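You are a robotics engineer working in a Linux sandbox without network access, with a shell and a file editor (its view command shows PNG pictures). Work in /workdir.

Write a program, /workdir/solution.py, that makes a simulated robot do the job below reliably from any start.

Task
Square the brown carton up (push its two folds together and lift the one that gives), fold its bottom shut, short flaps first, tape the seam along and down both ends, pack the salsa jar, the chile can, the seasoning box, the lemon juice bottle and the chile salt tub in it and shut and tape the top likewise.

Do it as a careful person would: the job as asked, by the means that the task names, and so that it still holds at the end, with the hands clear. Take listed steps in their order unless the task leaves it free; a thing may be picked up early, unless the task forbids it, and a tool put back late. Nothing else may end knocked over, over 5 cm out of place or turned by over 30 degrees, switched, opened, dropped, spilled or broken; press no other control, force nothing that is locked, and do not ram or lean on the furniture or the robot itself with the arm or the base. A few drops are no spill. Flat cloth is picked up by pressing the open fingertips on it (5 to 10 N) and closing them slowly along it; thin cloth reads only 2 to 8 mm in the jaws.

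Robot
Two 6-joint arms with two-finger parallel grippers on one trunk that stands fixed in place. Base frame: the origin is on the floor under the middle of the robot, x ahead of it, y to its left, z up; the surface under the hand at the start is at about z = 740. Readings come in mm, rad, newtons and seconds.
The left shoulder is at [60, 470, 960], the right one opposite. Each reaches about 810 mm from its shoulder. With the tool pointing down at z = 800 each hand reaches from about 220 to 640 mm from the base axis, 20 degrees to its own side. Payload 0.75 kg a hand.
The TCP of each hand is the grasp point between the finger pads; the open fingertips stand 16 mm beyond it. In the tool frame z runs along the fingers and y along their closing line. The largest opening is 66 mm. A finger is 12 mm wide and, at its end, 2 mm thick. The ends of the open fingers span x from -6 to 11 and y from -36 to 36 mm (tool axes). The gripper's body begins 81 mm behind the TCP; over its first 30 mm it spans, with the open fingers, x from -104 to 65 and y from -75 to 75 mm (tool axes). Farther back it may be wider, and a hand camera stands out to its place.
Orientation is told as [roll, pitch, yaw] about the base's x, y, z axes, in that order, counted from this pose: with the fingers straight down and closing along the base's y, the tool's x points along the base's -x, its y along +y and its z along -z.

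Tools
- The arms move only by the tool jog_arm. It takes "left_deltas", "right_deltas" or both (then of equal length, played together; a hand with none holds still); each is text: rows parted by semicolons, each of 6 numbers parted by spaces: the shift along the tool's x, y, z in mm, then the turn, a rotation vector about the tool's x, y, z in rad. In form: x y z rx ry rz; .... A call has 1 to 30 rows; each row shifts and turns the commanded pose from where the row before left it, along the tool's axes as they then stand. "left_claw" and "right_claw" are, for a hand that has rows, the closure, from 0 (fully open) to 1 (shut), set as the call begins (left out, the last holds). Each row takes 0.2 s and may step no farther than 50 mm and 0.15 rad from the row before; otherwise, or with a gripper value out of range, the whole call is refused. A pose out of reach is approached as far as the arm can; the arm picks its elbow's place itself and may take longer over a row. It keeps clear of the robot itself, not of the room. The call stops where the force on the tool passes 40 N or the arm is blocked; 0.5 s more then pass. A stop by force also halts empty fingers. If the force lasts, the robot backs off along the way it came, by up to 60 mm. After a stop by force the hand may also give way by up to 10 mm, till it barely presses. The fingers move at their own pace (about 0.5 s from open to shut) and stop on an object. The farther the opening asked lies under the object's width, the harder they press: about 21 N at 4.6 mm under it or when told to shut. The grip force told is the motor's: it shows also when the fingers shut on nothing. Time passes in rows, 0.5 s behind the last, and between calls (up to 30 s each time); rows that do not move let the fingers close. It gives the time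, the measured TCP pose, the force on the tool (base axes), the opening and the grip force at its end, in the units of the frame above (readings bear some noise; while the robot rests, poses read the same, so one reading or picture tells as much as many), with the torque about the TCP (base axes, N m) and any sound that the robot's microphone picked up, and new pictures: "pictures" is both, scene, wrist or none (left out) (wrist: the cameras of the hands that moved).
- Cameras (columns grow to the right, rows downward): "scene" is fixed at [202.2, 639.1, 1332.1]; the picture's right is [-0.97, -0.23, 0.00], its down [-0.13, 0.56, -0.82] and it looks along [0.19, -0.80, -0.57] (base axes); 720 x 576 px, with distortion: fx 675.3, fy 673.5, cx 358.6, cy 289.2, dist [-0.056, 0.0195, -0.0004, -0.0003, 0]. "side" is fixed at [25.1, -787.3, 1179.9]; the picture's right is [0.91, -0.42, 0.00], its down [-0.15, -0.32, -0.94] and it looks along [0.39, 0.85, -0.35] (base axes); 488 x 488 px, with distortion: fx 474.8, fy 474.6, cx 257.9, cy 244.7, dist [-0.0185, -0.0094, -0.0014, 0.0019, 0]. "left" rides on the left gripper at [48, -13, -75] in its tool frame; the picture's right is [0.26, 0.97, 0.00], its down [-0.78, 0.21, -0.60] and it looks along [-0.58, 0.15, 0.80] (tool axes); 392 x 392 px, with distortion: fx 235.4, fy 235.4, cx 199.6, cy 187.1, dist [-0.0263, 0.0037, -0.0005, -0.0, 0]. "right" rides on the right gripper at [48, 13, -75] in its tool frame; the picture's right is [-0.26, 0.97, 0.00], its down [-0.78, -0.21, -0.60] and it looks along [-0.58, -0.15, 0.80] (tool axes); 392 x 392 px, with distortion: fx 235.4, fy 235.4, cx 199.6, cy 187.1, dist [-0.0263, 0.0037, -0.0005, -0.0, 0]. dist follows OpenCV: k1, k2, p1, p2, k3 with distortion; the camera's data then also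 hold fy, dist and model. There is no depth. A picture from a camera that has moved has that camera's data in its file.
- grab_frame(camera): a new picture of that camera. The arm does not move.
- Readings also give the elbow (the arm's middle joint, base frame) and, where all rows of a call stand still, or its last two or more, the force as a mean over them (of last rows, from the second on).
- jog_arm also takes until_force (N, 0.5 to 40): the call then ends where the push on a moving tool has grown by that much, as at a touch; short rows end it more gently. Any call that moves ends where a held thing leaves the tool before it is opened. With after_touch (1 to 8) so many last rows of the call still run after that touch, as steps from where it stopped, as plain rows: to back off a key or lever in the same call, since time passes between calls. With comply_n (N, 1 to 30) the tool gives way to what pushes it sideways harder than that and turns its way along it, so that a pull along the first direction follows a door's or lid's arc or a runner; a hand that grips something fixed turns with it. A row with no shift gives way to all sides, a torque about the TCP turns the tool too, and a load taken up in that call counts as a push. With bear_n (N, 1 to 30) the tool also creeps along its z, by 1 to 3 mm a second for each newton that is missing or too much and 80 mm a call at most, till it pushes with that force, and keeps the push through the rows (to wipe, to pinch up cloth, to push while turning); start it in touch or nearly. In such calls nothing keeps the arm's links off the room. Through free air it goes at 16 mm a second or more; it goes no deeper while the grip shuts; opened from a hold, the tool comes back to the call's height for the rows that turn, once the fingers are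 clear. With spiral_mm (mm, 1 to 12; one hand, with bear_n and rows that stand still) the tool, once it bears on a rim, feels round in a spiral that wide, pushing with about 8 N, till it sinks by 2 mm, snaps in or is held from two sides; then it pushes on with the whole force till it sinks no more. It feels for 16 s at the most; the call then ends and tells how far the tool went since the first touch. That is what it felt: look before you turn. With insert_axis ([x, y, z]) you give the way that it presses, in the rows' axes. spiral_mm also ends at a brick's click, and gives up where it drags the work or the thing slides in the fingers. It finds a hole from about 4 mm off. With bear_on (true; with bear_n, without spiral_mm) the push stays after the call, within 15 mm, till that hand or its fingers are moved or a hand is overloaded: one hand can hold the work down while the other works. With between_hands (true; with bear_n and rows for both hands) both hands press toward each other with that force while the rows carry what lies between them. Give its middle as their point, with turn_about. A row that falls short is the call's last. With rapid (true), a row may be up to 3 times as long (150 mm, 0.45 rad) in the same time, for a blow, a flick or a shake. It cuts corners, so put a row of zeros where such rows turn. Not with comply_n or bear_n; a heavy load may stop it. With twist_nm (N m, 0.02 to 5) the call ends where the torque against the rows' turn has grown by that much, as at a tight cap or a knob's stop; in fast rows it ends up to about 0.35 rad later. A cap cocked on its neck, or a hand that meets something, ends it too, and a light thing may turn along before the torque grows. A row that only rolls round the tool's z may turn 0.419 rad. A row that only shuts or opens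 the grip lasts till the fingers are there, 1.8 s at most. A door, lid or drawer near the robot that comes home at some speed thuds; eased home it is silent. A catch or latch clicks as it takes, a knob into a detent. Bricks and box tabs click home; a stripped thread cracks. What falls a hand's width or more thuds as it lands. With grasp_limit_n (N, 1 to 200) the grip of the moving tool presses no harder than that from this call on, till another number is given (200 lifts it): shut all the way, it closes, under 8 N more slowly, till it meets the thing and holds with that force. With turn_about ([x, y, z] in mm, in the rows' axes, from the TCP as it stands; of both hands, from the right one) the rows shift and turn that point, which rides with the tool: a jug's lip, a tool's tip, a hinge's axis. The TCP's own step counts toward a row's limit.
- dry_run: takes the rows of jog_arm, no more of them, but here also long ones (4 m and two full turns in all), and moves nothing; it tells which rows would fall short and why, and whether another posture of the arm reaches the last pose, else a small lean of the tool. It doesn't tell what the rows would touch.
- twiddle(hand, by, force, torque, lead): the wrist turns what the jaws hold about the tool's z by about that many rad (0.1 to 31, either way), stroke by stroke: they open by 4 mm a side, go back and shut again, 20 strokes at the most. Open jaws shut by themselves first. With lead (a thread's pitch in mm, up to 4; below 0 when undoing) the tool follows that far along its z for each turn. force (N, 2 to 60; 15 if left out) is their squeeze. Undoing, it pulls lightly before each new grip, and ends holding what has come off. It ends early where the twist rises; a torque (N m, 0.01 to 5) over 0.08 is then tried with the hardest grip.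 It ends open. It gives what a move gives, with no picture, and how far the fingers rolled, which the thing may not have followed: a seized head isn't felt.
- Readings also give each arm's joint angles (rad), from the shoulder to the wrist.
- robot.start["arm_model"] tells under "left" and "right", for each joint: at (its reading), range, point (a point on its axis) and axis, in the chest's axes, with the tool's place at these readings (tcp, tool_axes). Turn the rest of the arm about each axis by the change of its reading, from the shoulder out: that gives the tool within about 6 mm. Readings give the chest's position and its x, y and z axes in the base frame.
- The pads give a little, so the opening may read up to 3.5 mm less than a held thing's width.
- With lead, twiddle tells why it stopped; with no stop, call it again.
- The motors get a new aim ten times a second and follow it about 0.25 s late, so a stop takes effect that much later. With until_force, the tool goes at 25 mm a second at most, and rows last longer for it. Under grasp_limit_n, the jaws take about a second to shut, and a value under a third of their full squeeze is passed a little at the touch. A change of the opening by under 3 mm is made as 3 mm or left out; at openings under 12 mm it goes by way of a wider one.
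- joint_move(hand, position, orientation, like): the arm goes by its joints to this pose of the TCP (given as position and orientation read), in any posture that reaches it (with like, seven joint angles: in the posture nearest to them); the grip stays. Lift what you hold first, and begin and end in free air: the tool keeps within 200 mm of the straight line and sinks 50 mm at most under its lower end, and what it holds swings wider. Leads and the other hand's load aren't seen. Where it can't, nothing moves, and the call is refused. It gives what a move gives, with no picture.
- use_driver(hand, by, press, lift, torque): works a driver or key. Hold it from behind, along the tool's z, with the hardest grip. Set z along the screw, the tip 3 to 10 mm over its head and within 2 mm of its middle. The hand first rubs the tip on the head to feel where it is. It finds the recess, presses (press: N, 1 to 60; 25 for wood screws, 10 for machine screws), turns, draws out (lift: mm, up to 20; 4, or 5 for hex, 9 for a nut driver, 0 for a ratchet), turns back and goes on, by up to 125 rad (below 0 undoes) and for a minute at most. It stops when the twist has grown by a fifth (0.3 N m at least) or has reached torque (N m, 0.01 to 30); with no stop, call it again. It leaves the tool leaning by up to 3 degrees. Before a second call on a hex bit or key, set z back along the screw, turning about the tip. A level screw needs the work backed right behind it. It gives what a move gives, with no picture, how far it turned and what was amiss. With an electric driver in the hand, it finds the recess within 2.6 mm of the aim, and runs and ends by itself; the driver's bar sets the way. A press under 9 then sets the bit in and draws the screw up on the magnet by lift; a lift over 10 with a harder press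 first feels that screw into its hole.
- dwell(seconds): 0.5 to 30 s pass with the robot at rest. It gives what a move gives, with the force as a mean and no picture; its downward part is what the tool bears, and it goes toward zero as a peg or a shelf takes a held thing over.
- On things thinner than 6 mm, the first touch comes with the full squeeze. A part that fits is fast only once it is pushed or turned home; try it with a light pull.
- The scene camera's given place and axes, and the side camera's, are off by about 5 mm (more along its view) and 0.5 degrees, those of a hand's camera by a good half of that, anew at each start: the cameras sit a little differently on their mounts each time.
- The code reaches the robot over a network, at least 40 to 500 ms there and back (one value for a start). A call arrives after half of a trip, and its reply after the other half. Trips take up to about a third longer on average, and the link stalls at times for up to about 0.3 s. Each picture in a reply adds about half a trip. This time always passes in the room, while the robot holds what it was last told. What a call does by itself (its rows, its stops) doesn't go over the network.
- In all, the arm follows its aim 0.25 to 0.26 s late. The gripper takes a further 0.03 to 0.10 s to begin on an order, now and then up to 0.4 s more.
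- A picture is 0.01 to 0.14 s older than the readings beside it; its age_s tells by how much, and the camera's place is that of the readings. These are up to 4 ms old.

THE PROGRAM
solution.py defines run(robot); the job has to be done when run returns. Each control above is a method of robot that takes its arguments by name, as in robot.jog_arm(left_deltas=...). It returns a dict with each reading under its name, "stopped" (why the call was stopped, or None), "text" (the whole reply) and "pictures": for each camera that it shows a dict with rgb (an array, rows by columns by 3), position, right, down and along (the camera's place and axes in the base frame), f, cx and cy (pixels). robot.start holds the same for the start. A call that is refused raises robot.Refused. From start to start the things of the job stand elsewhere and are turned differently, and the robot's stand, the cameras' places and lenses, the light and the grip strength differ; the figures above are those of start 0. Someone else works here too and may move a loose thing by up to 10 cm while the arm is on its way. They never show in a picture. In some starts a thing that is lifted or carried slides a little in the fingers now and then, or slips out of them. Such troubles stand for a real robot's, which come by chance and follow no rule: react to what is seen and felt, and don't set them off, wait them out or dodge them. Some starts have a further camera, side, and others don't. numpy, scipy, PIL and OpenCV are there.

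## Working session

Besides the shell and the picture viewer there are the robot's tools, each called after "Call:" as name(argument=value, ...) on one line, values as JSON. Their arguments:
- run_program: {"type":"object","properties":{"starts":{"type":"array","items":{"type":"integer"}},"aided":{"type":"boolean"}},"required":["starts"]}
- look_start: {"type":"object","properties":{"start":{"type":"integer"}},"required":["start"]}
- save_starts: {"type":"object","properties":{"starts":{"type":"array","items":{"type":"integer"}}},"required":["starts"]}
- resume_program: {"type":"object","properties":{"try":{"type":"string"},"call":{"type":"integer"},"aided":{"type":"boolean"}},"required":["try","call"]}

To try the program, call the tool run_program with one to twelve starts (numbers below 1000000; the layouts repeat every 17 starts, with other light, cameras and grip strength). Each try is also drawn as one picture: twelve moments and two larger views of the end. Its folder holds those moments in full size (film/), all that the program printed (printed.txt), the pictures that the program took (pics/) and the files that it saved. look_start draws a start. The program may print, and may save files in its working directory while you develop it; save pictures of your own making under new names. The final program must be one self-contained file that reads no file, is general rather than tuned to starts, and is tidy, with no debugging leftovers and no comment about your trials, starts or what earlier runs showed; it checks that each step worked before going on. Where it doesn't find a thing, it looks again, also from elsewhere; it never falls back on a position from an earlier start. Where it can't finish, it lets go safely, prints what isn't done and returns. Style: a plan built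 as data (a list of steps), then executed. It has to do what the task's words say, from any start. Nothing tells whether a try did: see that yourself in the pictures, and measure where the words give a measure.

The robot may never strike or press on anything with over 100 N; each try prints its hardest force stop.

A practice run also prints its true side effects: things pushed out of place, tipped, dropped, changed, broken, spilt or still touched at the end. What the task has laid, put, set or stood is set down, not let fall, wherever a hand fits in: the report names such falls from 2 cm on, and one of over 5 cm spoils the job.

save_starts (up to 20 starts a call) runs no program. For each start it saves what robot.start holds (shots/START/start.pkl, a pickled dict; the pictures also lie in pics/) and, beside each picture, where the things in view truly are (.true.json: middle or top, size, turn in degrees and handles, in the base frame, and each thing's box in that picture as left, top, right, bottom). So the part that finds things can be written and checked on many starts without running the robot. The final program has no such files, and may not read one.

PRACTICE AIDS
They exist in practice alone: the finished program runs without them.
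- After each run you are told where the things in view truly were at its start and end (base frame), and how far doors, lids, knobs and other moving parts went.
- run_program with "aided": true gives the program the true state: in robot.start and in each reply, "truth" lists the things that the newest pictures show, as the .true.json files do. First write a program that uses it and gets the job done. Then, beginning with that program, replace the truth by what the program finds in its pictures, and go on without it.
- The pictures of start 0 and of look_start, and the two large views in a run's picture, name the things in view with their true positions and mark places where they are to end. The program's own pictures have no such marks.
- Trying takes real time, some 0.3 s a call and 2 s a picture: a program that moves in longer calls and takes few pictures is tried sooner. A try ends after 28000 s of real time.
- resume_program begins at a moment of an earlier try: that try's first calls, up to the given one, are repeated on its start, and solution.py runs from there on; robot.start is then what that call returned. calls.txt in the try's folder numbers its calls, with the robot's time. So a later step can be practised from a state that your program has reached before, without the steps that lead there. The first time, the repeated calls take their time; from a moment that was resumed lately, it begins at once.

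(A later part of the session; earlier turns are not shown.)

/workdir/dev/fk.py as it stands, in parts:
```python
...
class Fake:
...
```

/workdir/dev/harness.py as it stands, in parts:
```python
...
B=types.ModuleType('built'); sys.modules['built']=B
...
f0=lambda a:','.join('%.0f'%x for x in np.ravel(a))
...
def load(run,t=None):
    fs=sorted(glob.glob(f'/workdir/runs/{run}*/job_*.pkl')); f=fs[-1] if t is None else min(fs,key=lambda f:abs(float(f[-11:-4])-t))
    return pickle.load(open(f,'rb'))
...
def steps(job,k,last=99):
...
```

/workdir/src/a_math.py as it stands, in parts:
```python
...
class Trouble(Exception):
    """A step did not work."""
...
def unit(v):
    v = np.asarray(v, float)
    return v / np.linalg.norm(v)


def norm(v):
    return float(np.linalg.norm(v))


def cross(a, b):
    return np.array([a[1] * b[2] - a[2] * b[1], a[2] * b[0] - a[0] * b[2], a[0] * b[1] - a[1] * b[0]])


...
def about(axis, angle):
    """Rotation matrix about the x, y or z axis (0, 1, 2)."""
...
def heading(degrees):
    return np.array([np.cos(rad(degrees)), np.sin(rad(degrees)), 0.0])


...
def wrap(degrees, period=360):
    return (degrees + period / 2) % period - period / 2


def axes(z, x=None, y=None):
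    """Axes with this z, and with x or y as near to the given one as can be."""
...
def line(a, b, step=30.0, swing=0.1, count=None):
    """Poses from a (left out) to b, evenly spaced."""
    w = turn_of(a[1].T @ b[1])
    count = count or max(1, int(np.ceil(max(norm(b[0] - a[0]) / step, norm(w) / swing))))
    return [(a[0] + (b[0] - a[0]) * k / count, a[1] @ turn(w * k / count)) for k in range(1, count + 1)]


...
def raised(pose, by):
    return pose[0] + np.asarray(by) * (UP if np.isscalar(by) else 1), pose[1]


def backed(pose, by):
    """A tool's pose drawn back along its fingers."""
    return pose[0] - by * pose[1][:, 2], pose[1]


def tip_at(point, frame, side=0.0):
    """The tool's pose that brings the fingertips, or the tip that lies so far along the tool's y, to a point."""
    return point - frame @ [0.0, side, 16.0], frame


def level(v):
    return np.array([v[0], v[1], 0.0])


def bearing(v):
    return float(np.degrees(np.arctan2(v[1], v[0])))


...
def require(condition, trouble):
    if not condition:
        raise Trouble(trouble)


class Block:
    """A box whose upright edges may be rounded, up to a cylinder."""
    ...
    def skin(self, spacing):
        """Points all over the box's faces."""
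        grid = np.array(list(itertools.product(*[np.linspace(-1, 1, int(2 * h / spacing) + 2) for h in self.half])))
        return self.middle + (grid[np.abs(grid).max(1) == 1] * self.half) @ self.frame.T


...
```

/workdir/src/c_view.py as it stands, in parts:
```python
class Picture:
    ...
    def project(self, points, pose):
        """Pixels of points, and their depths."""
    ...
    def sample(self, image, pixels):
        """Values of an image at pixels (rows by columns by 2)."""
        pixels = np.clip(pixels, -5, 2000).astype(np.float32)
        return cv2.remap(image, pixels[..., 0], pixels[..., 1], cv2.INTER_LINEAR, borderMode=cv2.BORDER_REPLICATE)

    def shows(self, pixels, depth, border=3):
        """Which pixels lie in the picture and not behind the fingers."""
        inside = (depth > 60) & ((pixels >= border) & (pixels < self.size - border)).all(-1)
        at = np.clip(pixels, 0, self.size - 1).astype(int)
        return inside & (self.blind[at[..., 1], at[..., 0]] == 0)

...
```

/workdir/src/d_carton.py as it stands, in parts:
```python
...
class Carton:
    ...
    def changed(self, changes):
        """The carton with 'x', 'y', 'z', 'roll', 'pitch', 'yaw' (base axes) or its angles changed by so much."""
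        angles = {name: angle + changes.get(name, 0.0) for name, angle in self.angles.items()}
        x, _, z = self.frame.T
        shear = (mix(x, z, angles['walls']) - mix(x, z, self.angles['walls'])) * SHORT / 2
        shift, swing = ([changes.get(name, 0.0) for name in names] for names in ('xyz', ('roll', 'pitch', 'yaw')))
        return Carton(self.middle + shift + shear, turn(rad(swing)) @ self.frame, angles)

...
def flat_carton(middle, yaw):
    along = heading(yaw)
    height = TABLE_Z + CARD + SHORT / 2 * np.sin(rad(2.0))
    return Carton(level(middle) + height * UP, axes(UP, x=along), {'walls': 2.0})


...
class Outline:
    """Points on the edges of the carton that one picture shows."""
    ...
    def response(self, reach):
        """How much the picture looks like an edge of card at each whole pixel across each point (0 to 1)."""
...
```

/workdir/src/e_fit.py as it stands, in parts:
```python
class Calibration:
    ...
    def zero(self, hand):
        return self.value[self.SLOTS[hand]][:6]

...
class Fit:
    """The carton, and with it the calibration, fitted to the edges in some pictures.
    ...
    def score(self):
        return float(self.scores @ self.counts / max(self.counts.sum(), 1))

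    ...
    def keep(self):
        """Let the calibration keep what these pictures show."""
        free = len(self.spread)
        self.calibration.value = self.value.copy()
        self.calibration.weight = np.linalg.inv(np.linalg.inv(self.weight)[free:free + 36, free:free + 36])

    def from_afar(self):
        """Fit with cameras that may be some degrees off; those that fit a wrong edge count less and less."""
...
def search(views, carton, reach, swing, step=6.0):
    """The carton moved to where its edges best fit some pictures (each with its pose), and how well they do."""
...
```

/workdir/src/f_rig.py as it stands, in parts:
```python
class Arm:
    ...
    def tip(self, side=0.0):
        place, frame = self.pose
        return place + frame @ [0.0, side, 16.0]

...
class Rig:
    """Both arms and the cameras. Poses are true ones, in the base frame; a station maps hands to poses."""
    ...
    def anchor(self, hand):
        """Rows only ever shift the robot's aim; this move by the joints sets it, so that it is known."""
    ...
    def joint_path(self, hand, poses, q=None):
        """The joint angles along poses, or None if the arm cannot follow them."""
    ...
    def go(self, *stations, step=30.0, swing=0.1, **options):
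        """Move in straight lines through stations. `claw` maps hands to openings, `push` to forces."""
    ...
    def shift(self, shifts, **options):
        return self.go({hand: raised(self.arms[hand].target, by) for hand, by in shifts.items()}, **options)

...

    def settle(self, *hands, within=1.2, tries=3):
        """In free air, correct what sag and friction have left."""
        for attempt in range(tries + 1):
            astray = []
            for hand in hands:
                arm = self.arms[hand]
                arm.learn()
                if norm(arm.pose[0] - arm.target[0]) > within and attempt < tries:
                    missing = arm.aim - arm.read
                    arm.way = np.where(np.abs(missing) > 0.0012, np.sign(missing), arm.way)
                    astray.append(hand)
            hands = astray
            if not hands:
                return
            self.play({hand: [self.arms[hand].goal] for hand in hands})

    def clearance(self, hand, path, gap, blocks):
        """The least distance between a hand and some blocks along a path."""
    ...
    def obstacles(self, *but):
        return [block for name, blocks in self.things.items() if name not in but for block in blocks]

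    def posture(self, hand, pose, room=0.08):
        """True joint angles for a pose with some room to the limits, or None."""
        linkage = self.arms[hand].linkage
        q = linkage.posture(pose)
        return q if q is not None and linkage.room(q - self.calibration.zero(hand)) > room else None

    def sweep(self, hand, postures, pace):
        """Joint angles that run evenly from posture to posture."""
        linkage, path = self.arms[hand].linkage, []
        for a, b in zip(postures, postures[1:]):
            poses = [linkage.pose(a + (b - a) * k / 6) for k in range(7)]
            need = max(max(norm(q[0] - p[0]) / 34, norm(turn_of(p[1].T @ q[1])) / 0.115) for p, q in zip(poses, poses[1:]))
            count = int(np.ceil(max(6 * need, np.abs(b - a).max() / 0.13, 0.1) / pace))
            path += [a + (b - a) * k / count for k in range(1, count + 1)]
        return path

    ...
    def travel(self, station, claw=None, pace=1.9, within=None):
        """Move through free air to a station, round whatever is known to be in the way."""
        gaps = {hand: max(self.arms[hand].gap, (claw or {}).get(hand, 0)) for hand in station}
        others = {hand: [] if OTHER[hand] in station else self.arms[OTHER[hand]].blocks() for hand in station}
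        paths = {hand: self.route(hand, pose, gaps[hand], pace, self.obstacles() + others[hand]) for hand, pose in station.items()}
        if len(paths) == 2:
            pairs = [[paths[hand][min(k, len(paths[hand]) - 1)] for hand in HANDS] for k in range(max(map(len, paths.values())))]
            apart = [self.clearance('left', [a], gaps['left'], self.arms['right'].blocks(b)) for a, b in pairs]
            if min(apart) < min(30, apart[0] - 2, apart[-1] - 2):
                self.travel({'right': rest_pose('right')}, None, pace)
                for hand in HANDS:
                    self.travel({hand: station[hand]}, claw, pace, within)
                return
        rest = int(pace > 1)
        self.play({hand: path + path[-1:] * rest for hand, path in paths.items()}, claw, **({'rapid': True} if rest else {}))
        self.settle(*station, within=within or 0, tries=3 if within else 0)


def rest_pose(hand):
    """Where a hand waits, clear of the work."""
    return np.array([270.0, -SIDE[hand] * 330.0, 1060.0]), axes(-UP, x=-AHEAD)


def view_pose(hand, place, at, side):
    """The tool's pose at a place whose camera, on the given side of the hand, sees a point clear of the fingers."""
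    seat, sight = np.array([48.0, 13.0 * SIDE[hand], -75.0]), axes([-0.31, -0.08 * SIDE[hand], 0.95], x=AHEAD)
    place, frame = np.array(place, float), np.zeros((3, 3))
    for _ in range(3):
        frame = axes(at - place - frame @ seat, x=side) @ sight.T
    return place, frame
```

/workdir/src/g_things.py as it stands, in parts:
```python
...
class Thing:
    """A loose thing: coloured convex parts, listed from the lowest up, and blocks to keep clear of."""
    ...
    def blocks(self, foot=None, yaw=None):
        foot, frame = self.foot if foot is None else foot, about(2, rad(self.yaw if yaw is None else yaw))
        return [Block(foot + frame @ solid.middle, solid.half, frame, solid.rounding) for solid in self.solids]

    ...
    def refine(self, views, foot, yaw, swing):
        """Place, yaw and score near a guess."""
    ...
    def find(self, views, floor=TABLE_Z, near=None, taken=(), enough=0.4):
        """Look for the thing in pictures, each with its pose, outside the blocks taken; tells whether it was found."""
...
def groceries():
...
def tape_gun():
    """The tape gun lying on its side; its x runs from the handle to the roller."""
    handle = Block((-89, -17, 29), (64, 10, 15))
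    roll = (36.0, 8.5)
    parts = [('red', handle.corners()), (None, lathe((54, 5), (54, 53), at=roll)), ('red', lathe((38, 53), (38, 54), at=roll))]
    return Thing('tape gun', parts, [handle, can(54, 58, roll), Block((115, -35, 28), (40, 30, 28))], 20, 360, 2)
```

```bash
cd /workdir
python3 - <<'EOF'
p='/workdir/src/e_fit.py'; s=open(p).read()
s+='''

def scan(views, carton, name, angles):
    """The carton with one of its angles set to the value whose edges best fit some pictures."""
    def fit(angle):
        plates, total = carton.set({name: angle}).plates(), 0.0
        for view in views:
            outline = Outline(*view, plates, 14.0)
            if len(outline.pixels):
                moving = outline.index == 4 + FLAPS.index(name) if name in FLAPS else True
                total += ((outline.response(2)[0].max(1) - 0.45) * moving).sum()
        return total
    return carton.set({name: max(angles, key=fit)})
'''
open(p,'w').write(s)
p='/workdir/src/f_rig.py'; s=open(p).read()
s=s.replace("within=1.2, tries=3","within=1.8, tries=2").replace("tries=3 if within else 0","tries=2 if within else 0")
s=s.replace('''    def sweep(''','''    def workable(self, hand, poses, gap=66.0, but=None, room=0.08):
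        """How well a hand can run through poses: its least clearance (mm, up to 100), or None if it cannot."""
        q = self.posture(hand, poses[0], room)
        way = [step for a, b in zip(poses, poses[1:]) for step in line(a, b, 25, 0.12)]
        path = None if q is None else self.joint_path(hand, poses[:1] + way, q)
        if path is None or min(self.arms[hand].linkage.room(q - self.calibration.zero(hand)) for q in path) < room:
            return None
        return 100.0 if but is None else self.clearance(hand, path, gap, self.obstacles(*but))

    def effort(self, hand, pose, start=None):
        """About how many seconds a hand takes to get to a pose."""
        q = self.arms[hand].linkage.posture(pose)
        return float(np.abs((q - (self.arms[hand].goal if start is None else start)) * [2, 2, 2, 1, 1, 1]).max())

    def sweep(''')
open(p,'w').write(s)
EOF
cat > src/h_job.py <<'EOF'
class Job:
    """What is known of the things on the table, and the rig that works on them."""

    def __init__(self, robot):
        self.rig = Rig(robot)
        self.arms = self.rig.arms
        self.carton, self.gun, self.groceries = None, tape_gun(), {thing.name: thing for thing in groceries()}
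        self.pictures, self.site = [], None

    def views(self, pictures):
        return [(picture, self.rig.calibration.camera(picture)) for picture in pictures]

    def look(self, station):
        """Pictures by the hands of a station."""
        self.rig.travel(station, claw={hand: 66 for hand in station})
        return [self.rig.picture(hand) for hand in station]

    def rest(self, *hands):
        self.rig.travel({hand: rest_pose(hand) for hand in hands or HANDS})

    def note(self, thing):
        self.rig.things[thing.name] = thing.blocks()

    def believe(self, carton):
        self.carton = carton
        self.rig.things['carton'] = carton.blocks()

    def viewpoint(self, hand, at, distance=290.0, azimuths=(60, 90, 120), elevations=(55, 68)):
        """A pose near the present one from which a hand's camera sees a point; azimuths count toward its side."""
        rig, found = self.rig, []
        for azimuth, elevation, side in itertools.product(azimuths, elevations, range(0, 360, 45)):
            pose = view_pose(hand, at + distance * mix(heading(-SIDE[hand] * azimuth), UP, elevation), at, heading(side))
            if rig.posture(hand, pose, 0.15) is not None:
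                found.append((rig.effort(hand, pose), pose))
        for _, pose in sorted(found, key=lambda one: one[0]):
            if rig.workable(hand, [pose], but=()) > 30:
                return pose
        raise Trouble(f'the {hand} hand cannot get a view')

    def locate(self, pictures, angles, reach, tilt=False):
        """The fit of the carton to pictures; `angles` gives the range of each angle that is not known."""
        views, carton = self.views(pictures), self.carton
        if reach > 40:
            carton = search(views, carton, reach, 32, 8.0)[0]
        spread = {'x': 10, 'y': 10, 'yaw': 4, **({'z': 5, 'roll': 4, 'pitch': 4} if tilt else {})}
        for attempt in range(2):
            if attempt == 0 and reach:
                carton = search(views, carton, min(reach, 24), 10, 4.0)[0]
            for name, (low, high) in angles.items():
                carton = scan(views, carton, name, np.arange(low, high + 1, 3.0 if name == 'walls' else 4.0))
            fit = Fit(self.rig.calibration, pictures, carton, {**spread, **dict.fromkeys(angles, 6)}).refine()
            carton = fit.carton
            if not angles:
                break
        return fit

    def observe(self, angles=None, hands=HANDS, reach=24, tilt=False, **where):
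        """Look at the carton with the hands' cameras and bring what is believed of it up to date."""
        angles, pictures = angles or {}, []
        for distance, reach in ((290, reach), (350, 130)):
            pictures += self.look({hand: self.viewpoint(hand, self.carton.middle, distance, **where) for hand in hands})
            pictures += [self.rig.picture(camera) for camera in self.rig.fixed_cameras if reach > 40]
            fit = self.locate(pictures, angles, reach, tilt)
            if fit.score() > 0.42 and fit.counts.sum() > 60:
                self.believe(fit.carton)
                return fit
        raise Trouble('the carton is not where it should be')

    def seek(self, thing, near=None, floor=TABLE_Z):
        """Look for a thing again, from ever more places."""
        taken = [block for other in [self.gun, *self.groceries.values()] if other is not thing and other.foot is not None
                 for block in other.blocks()]
        spots = [(430, 200), (430, -150), (560, 200), (560, -150), (280, 280), (300, -330)]
        pictures = [self.rig.picture(camera) for camera in self.rig.fixed_cameras]
        for at in ([] if near is None else [near] * 2) + [np.array([*spot, TABLE_Z]) for spot in spots]:
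            hand = 'left' if at[1] > -20 else 'right'
            azimuths = (90, 130, 170) if len(pictures) % 2 else (50, 90, 130)
            pictures += self.look({hand: self.viewpoint(hand, at, 300, azimuths)})
            if any(thing.find(self.views(pictures), z, taken=taken) for z in {floor, TABLE_Z}):
                self.note(thing)
                return
            if hand == 'right':
                self.rest(hand)
        raise Trouble(f'the {thing.name} was not found')


def mirrored(hand, place, at, side):
    """A view that is given for the left hand, for either hand."""
    flip = np.array([1, -SIDE[hand], 1])
    return view_pose(hand, place * flip, np.array([*at, TABLE_Z]) * flip, heading(side) * flip)


def balance_colours(job):
    """Take each camera's colour cast from how it shows the flat carton."""
    points = job.carton.middle + Block((0, 0, 0), (150, 100, 5)).skin(20) @ job.carton.frame.T
    for camera, cast in job.rig.casts.items():
        tones = [np.empty((0, 3))]
        for picture, pose in job.views(picture for picture in job.pictures if picture.camera == camera):
            pixels, depth = picture.project(points, pose)
            tones.append(picture.sample(picture.tones, pixels[None])[0][picture.shows(pixels, depth)])
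        if len(np.vstack(tones)) > 60:
            cast[:] = np.clip(np.median(np.vstack(tones), axis=0)[1:] - [0.24, 0.38], -0.08, 0.08)


def find_flat_carton(job, pictures):
    """The best fit of the flat carton to pictures whose cameras may be some degrees off."""
    guesses = [search([view], flat_carton((350, -60), -90), (130, 200), 48, 8.0) for view in job.views(pictures)]
    guesses.sort(key=lambda guess: -sum(score for other, score in guesses + [guess] if norm(other.middle - guess[0].middle) < 45))
    fits = []
    for guess, _ in guesses[:3]:
        fits.append(Fit(job.rig.calibration, job.pictures, guess, {'x': 25, 'y': 25, 'yaw': 5}).from_afar())
        if fits[-1].score() > 0.5:
            break
    return max(fits, key=Fit.score)


def survey(job):
    """Look over the table, find the flat carton, and learn from its edges what the readings are off by."""
    rig = job.rig
    rig.things['unknown'] = [Block((450, 0, TABLE_Z), (300, 500, 90)), Block((700, 0, 900), (90, 500, 200))]
    for hand in HANDS:
        rig.anchor(hand)
    job.pictures = job.look({hand: mirrored(hand, (330, 300, 1040), (540, 170), 0) for hand in HANDS})
    over = job.look({hand: mirrored(hand, (250, 170, 1090), (420, 40), 0) for hand in HANDS})
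    over += job.look({hand: mirrored(hand, (230, 360, 1070), (370, at), 0) for hand, at in (('left', 200), ('right', 290))})
    fixed = [rig.picture(camera) for camera in rig.fixed_cameras]
    job.pictures += over + fixed
    fit = find_flat_carton(job, over[:2] + fixed)
    require(fit.score() > 0.35, 'the flat carton was not found')
    middle = fit.carton.middle
    for hand in HANDS[::-1]:
        flip = np.array([1, -SIDE[hand], 1])
        for place, side in (((30, 90, 170), 45), ((-90, 90, 170), 0), ((-90, 100, 160), 135), ((30, 90, 160), 225), ((-90, 260, 240), 270)):
            pose = view_pose(hand, middle + place * flip, middle, heading(side) * flip)
            if (rig.workable(hand, [pose], but=(), room=0.12) or 0) > 20:
                job.pictures += job.look({hand: pose})
    fit = Fit(rig.calibration, job.pictures, fit.carton, {'x': 25, 'y': 25, 'yaw': 5}).from_afar()
    require(fit.score() > 0.45, 'the edges of the flat carton do not fit')
    fit.keep()
    job.believe(fit.carton)
    balance_colours(job)


def find_things(job):
    """Find the tape gun and the groceries."""
    views, taken = job.views(job.pictures), []
    for thing in [job.gun, *job.groceries.values()]:
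        if not thing.find(views[:8] if thing is job.gun else views, taken=taken):
            job.seek(thing)
        job.note(thing)
        taken += thing.blocks()
    behind = max(thing.foot[0] for thing in job.groceries.values())
    job.rig.things['unknown'] = [Block((behind + 150, 0, 960), (70, 500, 130)), Block((behind + 130, 0, 800), (70, 500, 60))]
    roll = job.gun.blocks()[1].middle
    job.site = np.array([305.0, np.clip(roll[1] + 410, 20, 140), TABLE_Z])
    job.pictures = []
EOF
cat > src/i_carry.py <<'EOF'
def grasps(thing, leans):
    """Poses that take an upright thing from above, the fingers closing level; a lean above 0 has the camera low."""
    depth = 36.0 if thing.parts[-1][0] == 'green' else 18.0
    closings = (thing.yaw + 90, thing.yaw - 90) if thing.period else range(0, 360, 20)
    return [(thing.foot + (thing.height - depth) * UP, axes(mix(-UP, -heading(closing + 90), lean), y=heading(closing)))
            for closing in closings for lean in leans]


def best_grasp(job, thing, hands, leans):
    """The hand and pose that take a thing with the most room around, and that room."""
    rig, found = job.rig, []
    for hand in hands:
        for pose in grasps(thing, leans):
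            if rig.posture(hand, pose, 0.15) is not None:
                room = rig.workable(hand, [backed(pose, 75), pose, raised(pose, 60)], but=(thing.name, 'table', 'carton'), room=0.12)
                cost = 1.5 * rig.effort(hand, pose) + 20 * (1 + pose[1][2, 2]) + 4 * (SIDE[hand] * thing.foot[1] > 0)
                found += [] if room is None else [(min(room, 16) - cost, room, hand, pose)]
    require(found, f'the {thing.name} is out of reach')
    _, room, hand, pose = max(found, key=lambda one: one[0])
    return hand, pose, room


def pick(job, thing, choose):
    """Take a thing in the grasp that `choose` gives, looking at it last thing before. Returns the hand."""
    rig = job.rig
    for attempt in range(5):
        hand, pose = choose()
        arm, before, yaw = job.arms[hand], thing.foot, thing.yaw
        if norm(job.arms[OTHER[hand]].pose[0] - pose[0]) < 300:
            job.rest(OTHER[hand])
        if not thing.find(job.views(job.look({hand: backed(pose, 75)})), before[2], near=before):
            job.seek(thing, before, before[2])
            continue
        job.note(thing)
        swing = wrap(thing.yaw - yaw, 180)
        if norm(thing.foot - before) > 12 or abs(swing) > 12:
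            continue
        pose = pose[0] + thing.foot - before, about(2, rad(swing)) @ pose[1]
        rig.go({hand: backed(pose, 48)})
        rig.settle(hand, within=1.5)
        rig.go({hand: pose}, step=14)
        rig.claw({hand: 0}, rows=2)
        if abs(arm.gap - thing.grip + 2) < 7:
            place, frame = arm.pose
            thing.hold = (thing.foot - place) @ frame, frame.T @ about(2, rad(thing.yaw))
            arm.load = [(block.skin(16) - place) @ frame for block in thing.blocks()]
            del rig.things[thing.name]
            return hand
        rig.go({hand: pose}, {hand: pose}, {hand: backed(pose, 90)}, claw={hand: 66})
    raise Trouble(f'the {thing.name} could not be taken')


def carried_to(thing, foot, yaw):
    """The tool's pose that stands a held thing upright at a place."""
    frame = about(2, rad(yaw)) @ thing.hold[1].T
    return foot - frame @ thing.hold[0], frame


def holds(job, hand, thing):
    """Whether a hand still has a thing; if not, it is looked for where it fell."""
    arm = job.arms[hand]
    if arm.gap > thing.grip - 14:
        return True
    arm.load = []
    job.rig.shift({hand: 40.0}, claw={hand: 66})
    under = level(arm.pose[0]) + TABLE_Z * UP
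    job.seek(thing, under, LEDGE_Z)
    return False


def put(job, hand, thing, foot, yaw, gap=66.0):
    """Set a held thing down from just above its place, and leave it."""
    rig, pose = job.rig, carried_to(thing, foot, yaw)
    rig.go({hand: raised(pose, 14.0)}, step=22)
    rig.go({hand: pose}, step=5, push={hand: -2.0 * UP})
    rig.go({hand: pose}, claw={hand: gap})
    thing.foot, thing.yaw, job.arms[hand].load = foot, yaw, []
    rig.go({hand: backed(pose, 70)}, step=25)
    job.note(thing)


def parking_place(job, hand, thing):
    """A free place on the ledge beside the robot, and the yaw that a held thing is to have there."""
    rig, found = job.rig, []
    others = [other.foot for other in job.groceries.values() if other is not thing]
    for x, y, swing in itertools.product((105, 15, -75), range(190, 331, 35), range(-180, 180, 30)):
        foot = np.array([x, -SIDE[hand] * y, LEDGE_Z])
        pose = carried_to(thing, foot, thing.yaw + swing)
        if all(norm(level(foot - other)) > 88 for other in others) and rig.posture(hand, pose, 0.2) is not None:
            found.append((rig.effort(hand, pose) + x / 150, foot, thing.yaw + swing, pose))
    for _, foot, yaw, pose in sorted(found, key=lambda one: one[0]):
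        if (rig.workable(hand, [raised(pose, 30.0), pose, backed(pose, 70)], but=('ledge',), room=0.15) or 0) > 12:
            return foot, yaw
    raise Trouble(f'there is no room to put the {thing.name} aside')


def work_space(job):
    """Blocks that the carton and the hands will pass through."""
    start, end = job.carton, flat_carton(job.site + 70 * heading(-90), -90)
    sweep = [Block(start.middle + (end.middle - start.middle) * k, (190, 140, 50),
                   about(2, rad(-90 + (1 - k) * wrap(bearing(start.frame[:, 0]) + 90)))) for k in np.linspace(0, 1, 5)]
    return sweep + [Block(job.site + [0, -60, 0], (140, 280, 100)), Block(job.site + [160, 0, 0], (85, 95, 100))]


def clear_table(job):
    """Put the groceries that stand in the way on the ledge."""
    rig, space = job.rig, work_space(job)
    for attempt in range(9):
        in_way = [thing for thing in job.groceries.values() if thing.foot[2] == TABLE_Z
                  and min(block.distance(part.skin(12)).min() for block in space for part in thing.blocks()) < 0]
        if not in_way:
            return
        leans = (-32, -22, -11, 0, 11, 22)
        options = {thing: best_grasp(job, thing, HANDS, leans) for thing in in_way}
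        thing = max(options, key=lambda one: min(options[one][2], 14) - one.foot[0] / 200)
        hand = pick(job, thing, lambda: best_grasp(job, thing, HANDS, leans)[:2])
        rig.shift({hand: 30.0}, step=12)
        if holds(job, hand, thing):
            foot, yaw = parking_place(job, hand, thing)
            rig.travel({hand: raised(carried_to(thing, foot, yaw), 30.0)}, pace=0.85)
            if holds(job, hand, thing):
                put(job, hand, thing, foot, yaw)
    raise Trouble('the table could not be cleared')
EOF
cat > src/j_square.py <<'EOF'
def front_wall(carton):
    """The middle of the lying carton's lowest wall, on the table, and the ways to its right fold and its far flaps."""
    along = unit(level(carton.frame[:, 0]))
    return level(carton.plates()[0][0]) + TABLE_Z * UP, along, cross(UP, along)


def leaning(toward, lean, x):
    """Tool axes whose fingers point down and so many degrees toward a side."""
    return axes(mix(-UP, toward, lean), x=x)


def pressing(middle, along, height):
    """Both hands' shut fingertips on the flat carton, where it lies on the table."""
    return {hand: tip_at(middle + at * along + height * UP, leaning(-SIDE[hand] * along, 25, -cross(UP, along)))
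            for hand, at in (('left', -70), ('right', 90))}


def straighten(job):
    """Slide the flat carton, under two fingertips, to where both hands can work on it."""
    rig = job.rig
    for attempt in range(4):
        job.observe(reach=12)
        middle, along, _ = front_wall(job.carton)
        swing = wrap(-90 - bearing(along))
        if abs(middle[0] - job.site[0] - 3) < 9 + attempt and abs(middle[1] - job.site[1]) < 18 and abs(swing) < 4 + attempt:
            return
        rig.travel(pressing(middle, along, 40), claw=dict.fromkeys(HANDS, 0))
        down = dict.fromkeys(HANDS, -7.0 * UP)
        rig.go(pressing(middle, along, 10), step=10, push=down)
        grip = {hand: job.arms[hand].tip() for hand in HANDS}
        way = [pressing(middle + (job.site - middle) * k, heading(bearing(along) + swing * k), 10) for k in (0.33, 0.67, 1)]
        rig.go(*way, step=14, swing=0.07, push=down)
        tips = {hand: job.arms[hand].tip() for hand in HANDS}
        rig.go({hand: raised(job.arms[hand].pose, 2.0) for hand in HANDS})
        rig.shift(dict.fromkeys(HANDS, 50.0))
        turned = wrap(bearing(tips['right'] - tips['left']) - bearing(grip['right'] - grip['left']))
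        centre = sum(tips.values()) / 2 + about(2, rad(turned)) @ (job.carton.middle - sum(grip.values()) / 2)
        job.believe(flat_carton(centre, bearing(along) + turned))
    raise Trouble('the flat carton could not be slid into place')


def hold_lower_flap(job):
    """Press the left fingertips on the narrow strip by which the lower far flap sticks out under the upper one."""
    rig, arm = job.rig, job.arms['left']
    middle, along, far = front_wall(job.carton)
    frame = leaning(-far, 33, -along)
    edge = -2.0 * np.sign(frame[:, 1] @ far)

    def probe(out):
        point = middle + 15 * along + out * far
        rig.go({'left': tip_at(point + 19 * UP, frame, edge)}, step=20)
        rig.settle('left', within=0.8, tries=3)
        rig.go({'left': tip_at(point + 5 * UP, frame, edge)}, step=5, push={'left': -5.0 * UP})
        return (arm.tip(edge) - middle) @ far, arm.tip(edge)[2]

    rig.travel({'left': tip_at(middle + 15 * along + 116 * far + 45 * UP, frame, edge)}, claw={'left': 0})
    (inside, top), outside, aim = probe(115), 130.0, 121.5
    for attempt in range(7):
        out, height = probe(aim)
        if 4 < top - height < 10.3:
            rig.go({'left': arm.pose}, step=2, push={'left': -15.0 * UP})
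            return
        inside, outside = (max(inside, out), outside) if top - height <= 4 else (inside, min(outside, out))
        aim = min(inside + 2.5, (inside + outside) / 2) if outside > 129 or outside - inside < 7 else outside - 2.5
    raise Trouble('the lower flap could not be held')


def lifting(crease, along, angle, radius, height=4.0):
    """The right hand's lower finger at the right wall's outer fold, as the wall stands at an angle."""
    point = crease + height * UP + radius * mix(along, UP, angle)
    return {'right': tip_at(point, leaning(-along, 25, -cross(UP, along)), -34)}


def start_fold(job):
    """Hold the flat carton down and lift its right fold until it keeps a gap."""
    rig = job.rig
    for attempt in range(4):
        middle, along, far = front_wall(job.carton)
        crease = middle + 105 * along + 35 * far
        rig.travel(lifting(crease, along, 0, 154, 40), claw={'right': 66})
        hold_lower_flap(job)
        rig.go(lifting(crease, along, 0, 154, 6), step=15)
        rig.settle('right')
        rig.go(lifting(crease, along, 0, 148, 2), lifting(crease, along, 0, 127, 2), step=5)
        rig.go(*[lifting(crease, along, angle, 122) for angle in (8, 16, 26, 36, 44)], step=6)
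        rig.go(lifting(crease, along, 30, 136), lifting(crease, along, 12, 140), lifting(crease, along, 12, 170), step=10)
        rig.shift({'left': 30 * far + 50 * UP, 'right': 60 * UP})
        job.believe(job.carton.set({'walls': 12.0}))
        job.observe({'walls': (2, 32)})
        if job.carton.angles['walls'] > 7.5:
            return
    raise Trouble('the carton could not be started')


def square_up(job):
    """Push the two folds together, lifting the right one, and bend the walls past square so that they stay so."""
    rig = job.rig
    for attempt in range(3):
        middle, along, _ = front_wall(job.carton)
        begin, crease = job.carton.angles['walls'], middle + 100 * along
        stop = [tip_at(middle - 118 * along + height * UP, leaning(along, 42, -along)) for height in (50, 5)]
        rig.travel({'left': stop[0], **lifting(crease, along, begin, 168, 40)}, claw=dict.fromkeys(HANDS, 66))
        rig.go({'left': stop[1], **lifting(crease, along, begin - 7, 162)}, step=12, push={'left': -5.0 * UP})
        rig.go(lifting(crease, along, begin - 7, 130), step=6)
        rig.go(*[lifting(crease, along, angle, 122) for angle in range(int(begin) + 8, 105, 12)], lifting(crease, along, 105, 122), step=10)
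        rig.go({'left': raised(stop[1], 30 * UP - 60 * along)}, {'left': raised(stop[1], 170 * UP - 130 * along)})
        rig.go(lifting(crease, along, 120, 114), lifting(crease, along, 135, 106), step=10)
        rig.go(lifting(crease, along, 120, 112), lifting(crease, along, 90, 118), step=12)
        rig.shift({'right': 70 * along + 20 * UP}, step=20)
        job.believe(job.carton.set({'walls': 79.0}).changed(dict(zip('xy', -8 * along))))
        job.observe({'walls': (10, 100)})
        if job.carton.angles['walls'] > 70:
            return
    raise Trouble('the carton does not stay square')
EOF
cat > src/z_plan.py <<'EOF'
PLAN = [
    ('find the carton', survey),
    ('find the tape gun and the groceries', find_things),
    ('make room on the table', clear_table),
    ('slide the flat carton into place', straighten),
    ('lift the right fold', start_fold),
    ('square the carton up', square_up),
]
EOF
cat > dev/sim0.py <<'EOF'
"""kinematic dry run of the whole plan from a start with true places: python3 dev/sim0.py LAST START..."""
exec(open('/workdir/dev/fk.py').read())
import json
def truth0(s):
    T={}
    for f in glob.glob(f'/workdir/shots/{s%17}/pics/*.true.json'): T.update({t['name']:t for t in json.load(open(f))['things']})
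    return T
GUN={0:(356,-383),3:(406,-283),5:(356,-383),7:(356,-283),10:(356,-333)}
def fake_find(t,views,floor=740,near=None,**k):
    if t.foot is None:
        x=T.get('red tape gun' if 'gun' in t.name else t.name) or dict(centre=[356,-383 if T['brown carton']['centre'][1]<-20 else -333 if T['brown carton']['centre'][1]<40 else -283],yaw=5)
        t.foot=np.array([*x['centre'][:2],740.]); t.yaw=x['yaw'] if t.period else 0
    return True
B.Thing.find=fake_find; B.Job.observe=lambda s,angles=None,hands=HANDS,reach=0,tilt=0,**w:s.look({h:s.viewpoint(h,s.carton.middle,290,**w) for h in hands})
B.balance_colours=lambda j:0; B.Rig.picture=lambda s,c:None; B.Job.views=lambda s,p:[]
B.Fit=type('F',(),dict(__init__=lambda s,*a:setattr(s,'carton',flat_carton(M,yaw)),from_afar=lambda s:s,score=lambda s:1,keep=lambda s:0)); B.find_flat_carton=lambda *a:B.Fit()
_claw=B.Rig.claw
def claw(rig,o,**k):
    _claw(rig,o,**k)
    for h,g in o.items():
        for t in [job.gun,*job.groceries.values()]:
            if g==0 and t.foot is not None and min(b.distance(rig.arms[h].pose[0]) for b in t.blocks())<0: rig.arms[h].gap=rig.robot.robot.r[h+'_finger_gap']=t.grip-1
B.Rig.claw=claw
def hold(job):
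    m,u,v=B.front_wall(job.carton); P=tip_at(m+15*u+121*v+5*UP,B.leaning(-v,33,-u)); job.rig.travel({'left':raised(P,40.)},claw={'left':0}); job.rig.go({'left':P})
B.hold_lower_flap=hold
import io,contextlib
for s in map(int,sys.argv[2:]):
    T=truth0(s); yaw=T['brown carton']['yaw']; M=np.array(T['brown carton']['centre'])+70*heading(yaw); job,k=begin(Fake(s)); out=io.StringIO(); c=time.process_time()
    with contextlib.redirect_stdout(out): ok=steps(job,0,int(sys.argv[1]))
    L=out.getvalue().split('\n'); print(s,ok,' '.join(l.split('(')[1].split(',')[0] for l in L if l.startswith('==')),'cpu %.0f'%(time.process_time()-c),[f0(t.foot[:2]) for t in job.groceries.values() if t.foot is not None and t.foot[2]>800])
    if not ok: print('\n'.join(l[:170] for l in L[[i for i,l in enumerate(L) if 'FAILED' in l][0]:] if l.strip() and '^^' not in l and '~~' not in l and 'belief' not in l))
EOF
timeout 550 python3 dev/sim0.py 5 0 1 2 3 4 5 6 7 8 9 10 11 12 13 14 15 16
```

```text
0 False 32s 0s 73s 15s cpu 3 ['-75,190', '105,190', '15,190', '-75,295']
FAILED 4 lift the right fold
  File "/workdir/src/f_rig.py", line 259, in travel
    paths = {hand: self.route(hand, pose, gaps[hand], pace, self.obstacles() + others[hand]) for hand, pose in station.items()}
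  File "/workdir/src/f_rig.py", line 244, in route
    require(last is not None, 'a pose is out of reach')
  File "/workdir/src/a_math.py", line 117, in require
    raise Trouble(trouble)
built.Trouble: a pose is out of reach
 t=122 
1 False 32s 0s 34s 14s cpu 2 ['105,190', '-75,190']
FAILED 4 lift the right fold
  File "/workdir/src/f_rig.py", line 259, in travel
    paths = {hand: self.route(hand, pose, gaps[hand], pace, self.obstacles() + others[hand]) for hand, pose in station.items()}
  File "/workdir/src/f_rig.py", line 244, in route
    require(last is not None, 'a pose is out of reach')
  File "/workdir/src/a_math.py", line 117, in require
    raise Trouble(trouble)
built.Trouble: a pose is out of reach
 t=82 
2 False 31s 0s 61s 14s cpu 1 ['105,260', '-75,190', '-75,-190']
FAILED 4 lift the right fold
  File "/workdir/src/f_rig.py", line 259, in travel
    paths = {hand: self.route(hand, pose, gaps[hand], pace, self.obstacles() + others[hand]) for hand, pose in station.items()}
  File "/workdir/src/f_rig.py", line 244, in route
    require(last is not None, 'a pose is out of reach')
  File "/workdir/src/a_math.py", line 117, in require
    raise Trouble(trouble)
built.Trouble: a pose is out of reach
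 t=108 
3 False 32s 0s 37s 15s cpu 1 ['105,295', '-75,190']
FAILED 4 lift the right fold
  File "/workdir/src/f_rig.py", line 259, in travel
    paths = {hand: self.route(hand, pose, gaps[hand], pace, self.obstacles() + others[hand]) for hand, pose in station.items()}
  File "/workdir/src/f_rig.py", line 244, in route
    require(last is not None, 'a pose is out of reach')
  File "/workdir/src/a_math.py", line 117, in require
    raise Trouble(trouble)
built.Trouble: a pose is out of reach
 t=86 
4 False 32s 0s 58s 15s cpu 2 ['-75,190', '105,190', '-75,295']
FAILED 4 lift the right fold
  File "/workdir/src/f_rig.py", line 259, in travel
    paths = {hand: self.route(hand, pose, gaps[hand], pace, self.obstacles() + others[hand]) for hand, pose in station.items()}
  File "/workdir/src/f_rig.py", line 244, in route
    require(last is not None, 'a pose is out of reach')
  File "/workdir/src/a_math.py", line 117, in require
    raise Trouble(trouble)
built.Trouble: a pose is out of reach
 t=106 
5 False 32s 0s 56s 14s cpu 2 ['105,260', '-75,190', '-75,-190']
FAILED 4 lift the right fold
  File "/workdir/src/f_rig.py", line 259, in travel
    paths = {hand: self.route(hand, pose, gaps[hand], pace, self.obstacles() + others[hand]) for hand, pose in station.items()}
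  File "/workdir/src/f_rig.py", line 244, in route
    require(last is not None, 'a pose is out of reach')
  File "/workdir/src/a_math.py", line 117, in require
    raise Trouble(trouble)
built.Trouble: a pose is out of reach
 t=104 
6 False 32s 0s 74s 13s cpu 3 ['105,295', '105,190', '-75,295', '-75,190']
FAILED 4 lift the right fold
  File "/workdir/src/f_rig.py", line 259, in travel
    paths = {hand: self.route(hand, pose, gaps[hand], pace, self.obstacles() + others[hand]) for hand, pose in station.items()}
  File "/workdir/src/f_rig.py", line 244, in route
    require(last is not None, 'a pose is out of reach')
  File "/workdir/src/a_math.py", line 117, in require
    raise Trouble(trouble)
built.Trouble: a pose is out of reach
 t=120 
7 False 31s 0s 76s 13s cpu 2 ['105,295', '-75,190', '15,190', '-75,-190']
FAILED 4 lift the right fold
  File "/workdir/dev/sim0.py", line 25, in hold
    m,u,v=B.front_wall(job.carton); P=tip_at(m+15*u+121*v+5*UP,B.leaning(-v,33,-u)); job.rig.travel({'left':raised(P,40.)},claw={'left':0}); job.rig.go({'left':P})
  File "/workdir/src/f_rig.py", line 169, in go
    require(all(paths.values()), 'a pose is out of reach')
  File "/workdir/src/a_math.py", line 117, in require
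    raise Trouble(trouble)
built.Trouble: a pose is out of reach
 t=125 
8 False 31s 0s 57s 15s cpu 2 ['15,190', '-75,295', '-75,190']
FAILED 4 lift the right fold
  File "/workdir/src/f_rig.py", line 259, in travel
    paths = {hand: self.route(hand, pose, gaps[hand], pace, self.obstacles() + others[hand]) for hand, pose in station.items()}
  File "/workdir/src/f_rig.py", line 244, in route
    require(last is not None, 'a pose is out of reach')
  File "/workdir/src/a_math.py", line 117, in require
    raise Trouble(trouble)
built.Trouble: a pose is out of reach
 t=105 
9 False 32s 0s 36s 14s cpu 1 ['105,295', '-75,190']
FAILED 4 lift the right fold
  File "/workdir/dev/sim0.py", line 25, in hold
    m,u,v=B.front_wall(job.carton); P=tip_at(m+15*u+121*v+5*UP,B.leaning(-v,33,-u)); job.rig.travel({'left':raised(P,40.)},claw={'left':0}); job.rig.go({'left':P})
  File "/workdir/src/f_rig.py", line 169, in go
    require(all(paths.values()), 'a pose is out of reach')
  File "/workdir/src/a_math.py", line 117, in require
    raise Trouble(trouble)
built.Trouble: a pose is out of reach
 t=86 
10 False 32s 0s 92s 14s cpu 3 ['105,295', '105,190', '-75,190', '-75,-190', '-75,330']
FAILED 4 lift the right fold
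  File "/workdir/src/f_rig.py", line 259, in travel
    paths = {hand: self.route(hand, pose, gaps[hand], pace, self.obstacles() + others[hand]) for hand, pose in station.items()}
  File "/workdir/src/f_rig.py", line 244, in route
    require(last is not None, 'a pose is out of reach')
  File "/workdir/src/a_math.py", line 117, in require
    raise Trouble(trouble)
built.Trouble: a pose is out of reach
 t=140 
11 False 32s 0s 78s 14s cpu 2 ['-75,-295', '105,260', '-75,190', '-75,-190']
FAILED 4 lift the right fold
  File "/workdir/src/f_rig.py", line 259, in travel
    paths = {hand: self.route(hand, pose, gaps[hand], pace, self.obstacles() + others[hand]) for hand, pose in station.items()}
  File "/workdir/src/f_rig.py", line 244, in route
    require(last is not None, 'a pose is out of reach')
  File "/workdir/src/a_math.py", line 117, in require
    raise Trouble(trouble)
built.Trouble: a pose is out of reach
 t=125 
12 False 31s 0s 55s 14s cpu 2 ['105,260', '-75,190', '-75,295']
FAILED 4 lift the right fold
  File "/workdir/dev/sim0.py", line 25, in hold
    m,u,v=B.front_wall(job.carton); P=tip_at(m+15*u+121*v+5*UP,B.leaning(-v,33,-u)); job.rig.travel({'left':raised(P,40.)},claw={'left':0}); job.rig.go({'left':P})
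  File "/workdir/src/f_rig.py", line 169, in go
    require(all(paths.values()), 'a pose is out of reach')
  File "/workdir/src/a_math.py", line 117, in require
    raise Trouble(trouble)
built.Trouble: a pose is out of reach
 t=105 
13 False 31s 0s 75s 13s cpu 2 ['105,330', '105,225', '15,260', '-75,190']
FAILED 4 lift the right fold
  File "/workdir/dev/sim0.py", line 25, in hold
    m,u,v=B.front_wall(job.carton); P=tip_at(m+15*u+121*v+5*UP,B.leaning(-v,33,-u)); job.rig.travel({'left':raised(P,40.)},claw={'left':0}); job.rig.go({'left':P})
  File "/workdir/src/f_rig.py", line 169, in go
    require(all(paths.values()), 'a pose is out of reach')
  File "/workdir/src/a_math.py", line 117, in require
    raise Trouble(trouble)
built.Trouble: a pose is out of reach
 t=125 
14 False 31s 0s 61s 14s cpu 2 ['105,295', '-75,190', '-75,295']
FAILED 4 lift the right fold
  File "/workdir/src/f_rig.py", line 259, in travel
    paths = {hand: self.route(hand, pose, gaps[hand], pace, self.obstacles() + others[hand]) for hand, pose in station.items()}
  File "/workdir/src/f_rig.py", line 244, in route
    require(last is not None, 'a pose is out of reach')
  File "/workdir/src/a_math.py", line 117, in require
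    raise Trouble(trouble)
built.Trouble: a pose is out of reach
 t=108 
15 False 32s 0s cpu 0 []
FAILED 2 make room on the table
  File "/workdir/src/i_carry.py", line 114, in clear_table
    options = {thing: best_grasp(job, thing, HANDS, leans) for thing in in_way}
  File "/workdir/src/i_carry.py", line 18, in best_grasp
    require(found, f'the {thing.name} is out of reach')
  File "/workdir/src/a_math.py", line 117, in require
    raise Trouble(trouble)
built.Trouble: the seasoning box is out of reach
 t=32 
16 False 32s 0s 73s 14s cpu 2 ['105,295', '105,190', '-75,190', '-75,-190']
FAILED 4 lift the right fold
  File "/workdir/src/f_rig.py", line 259, in travel
    paths = {hand: self.route(hand, pose, gaps[hand], pace, self.obstacles() + others[hand]) for hand, pose in station.items()}
  File "/workdir/src/f_rig.py", line 244, in route
    require(last is not None, 'a pose is out of reach')
  File "/workdir/src/a_math.py", line 117, in require
    raise Trouble(trouble)
built.Trouble: a pose is out of reach
 t=120 
```

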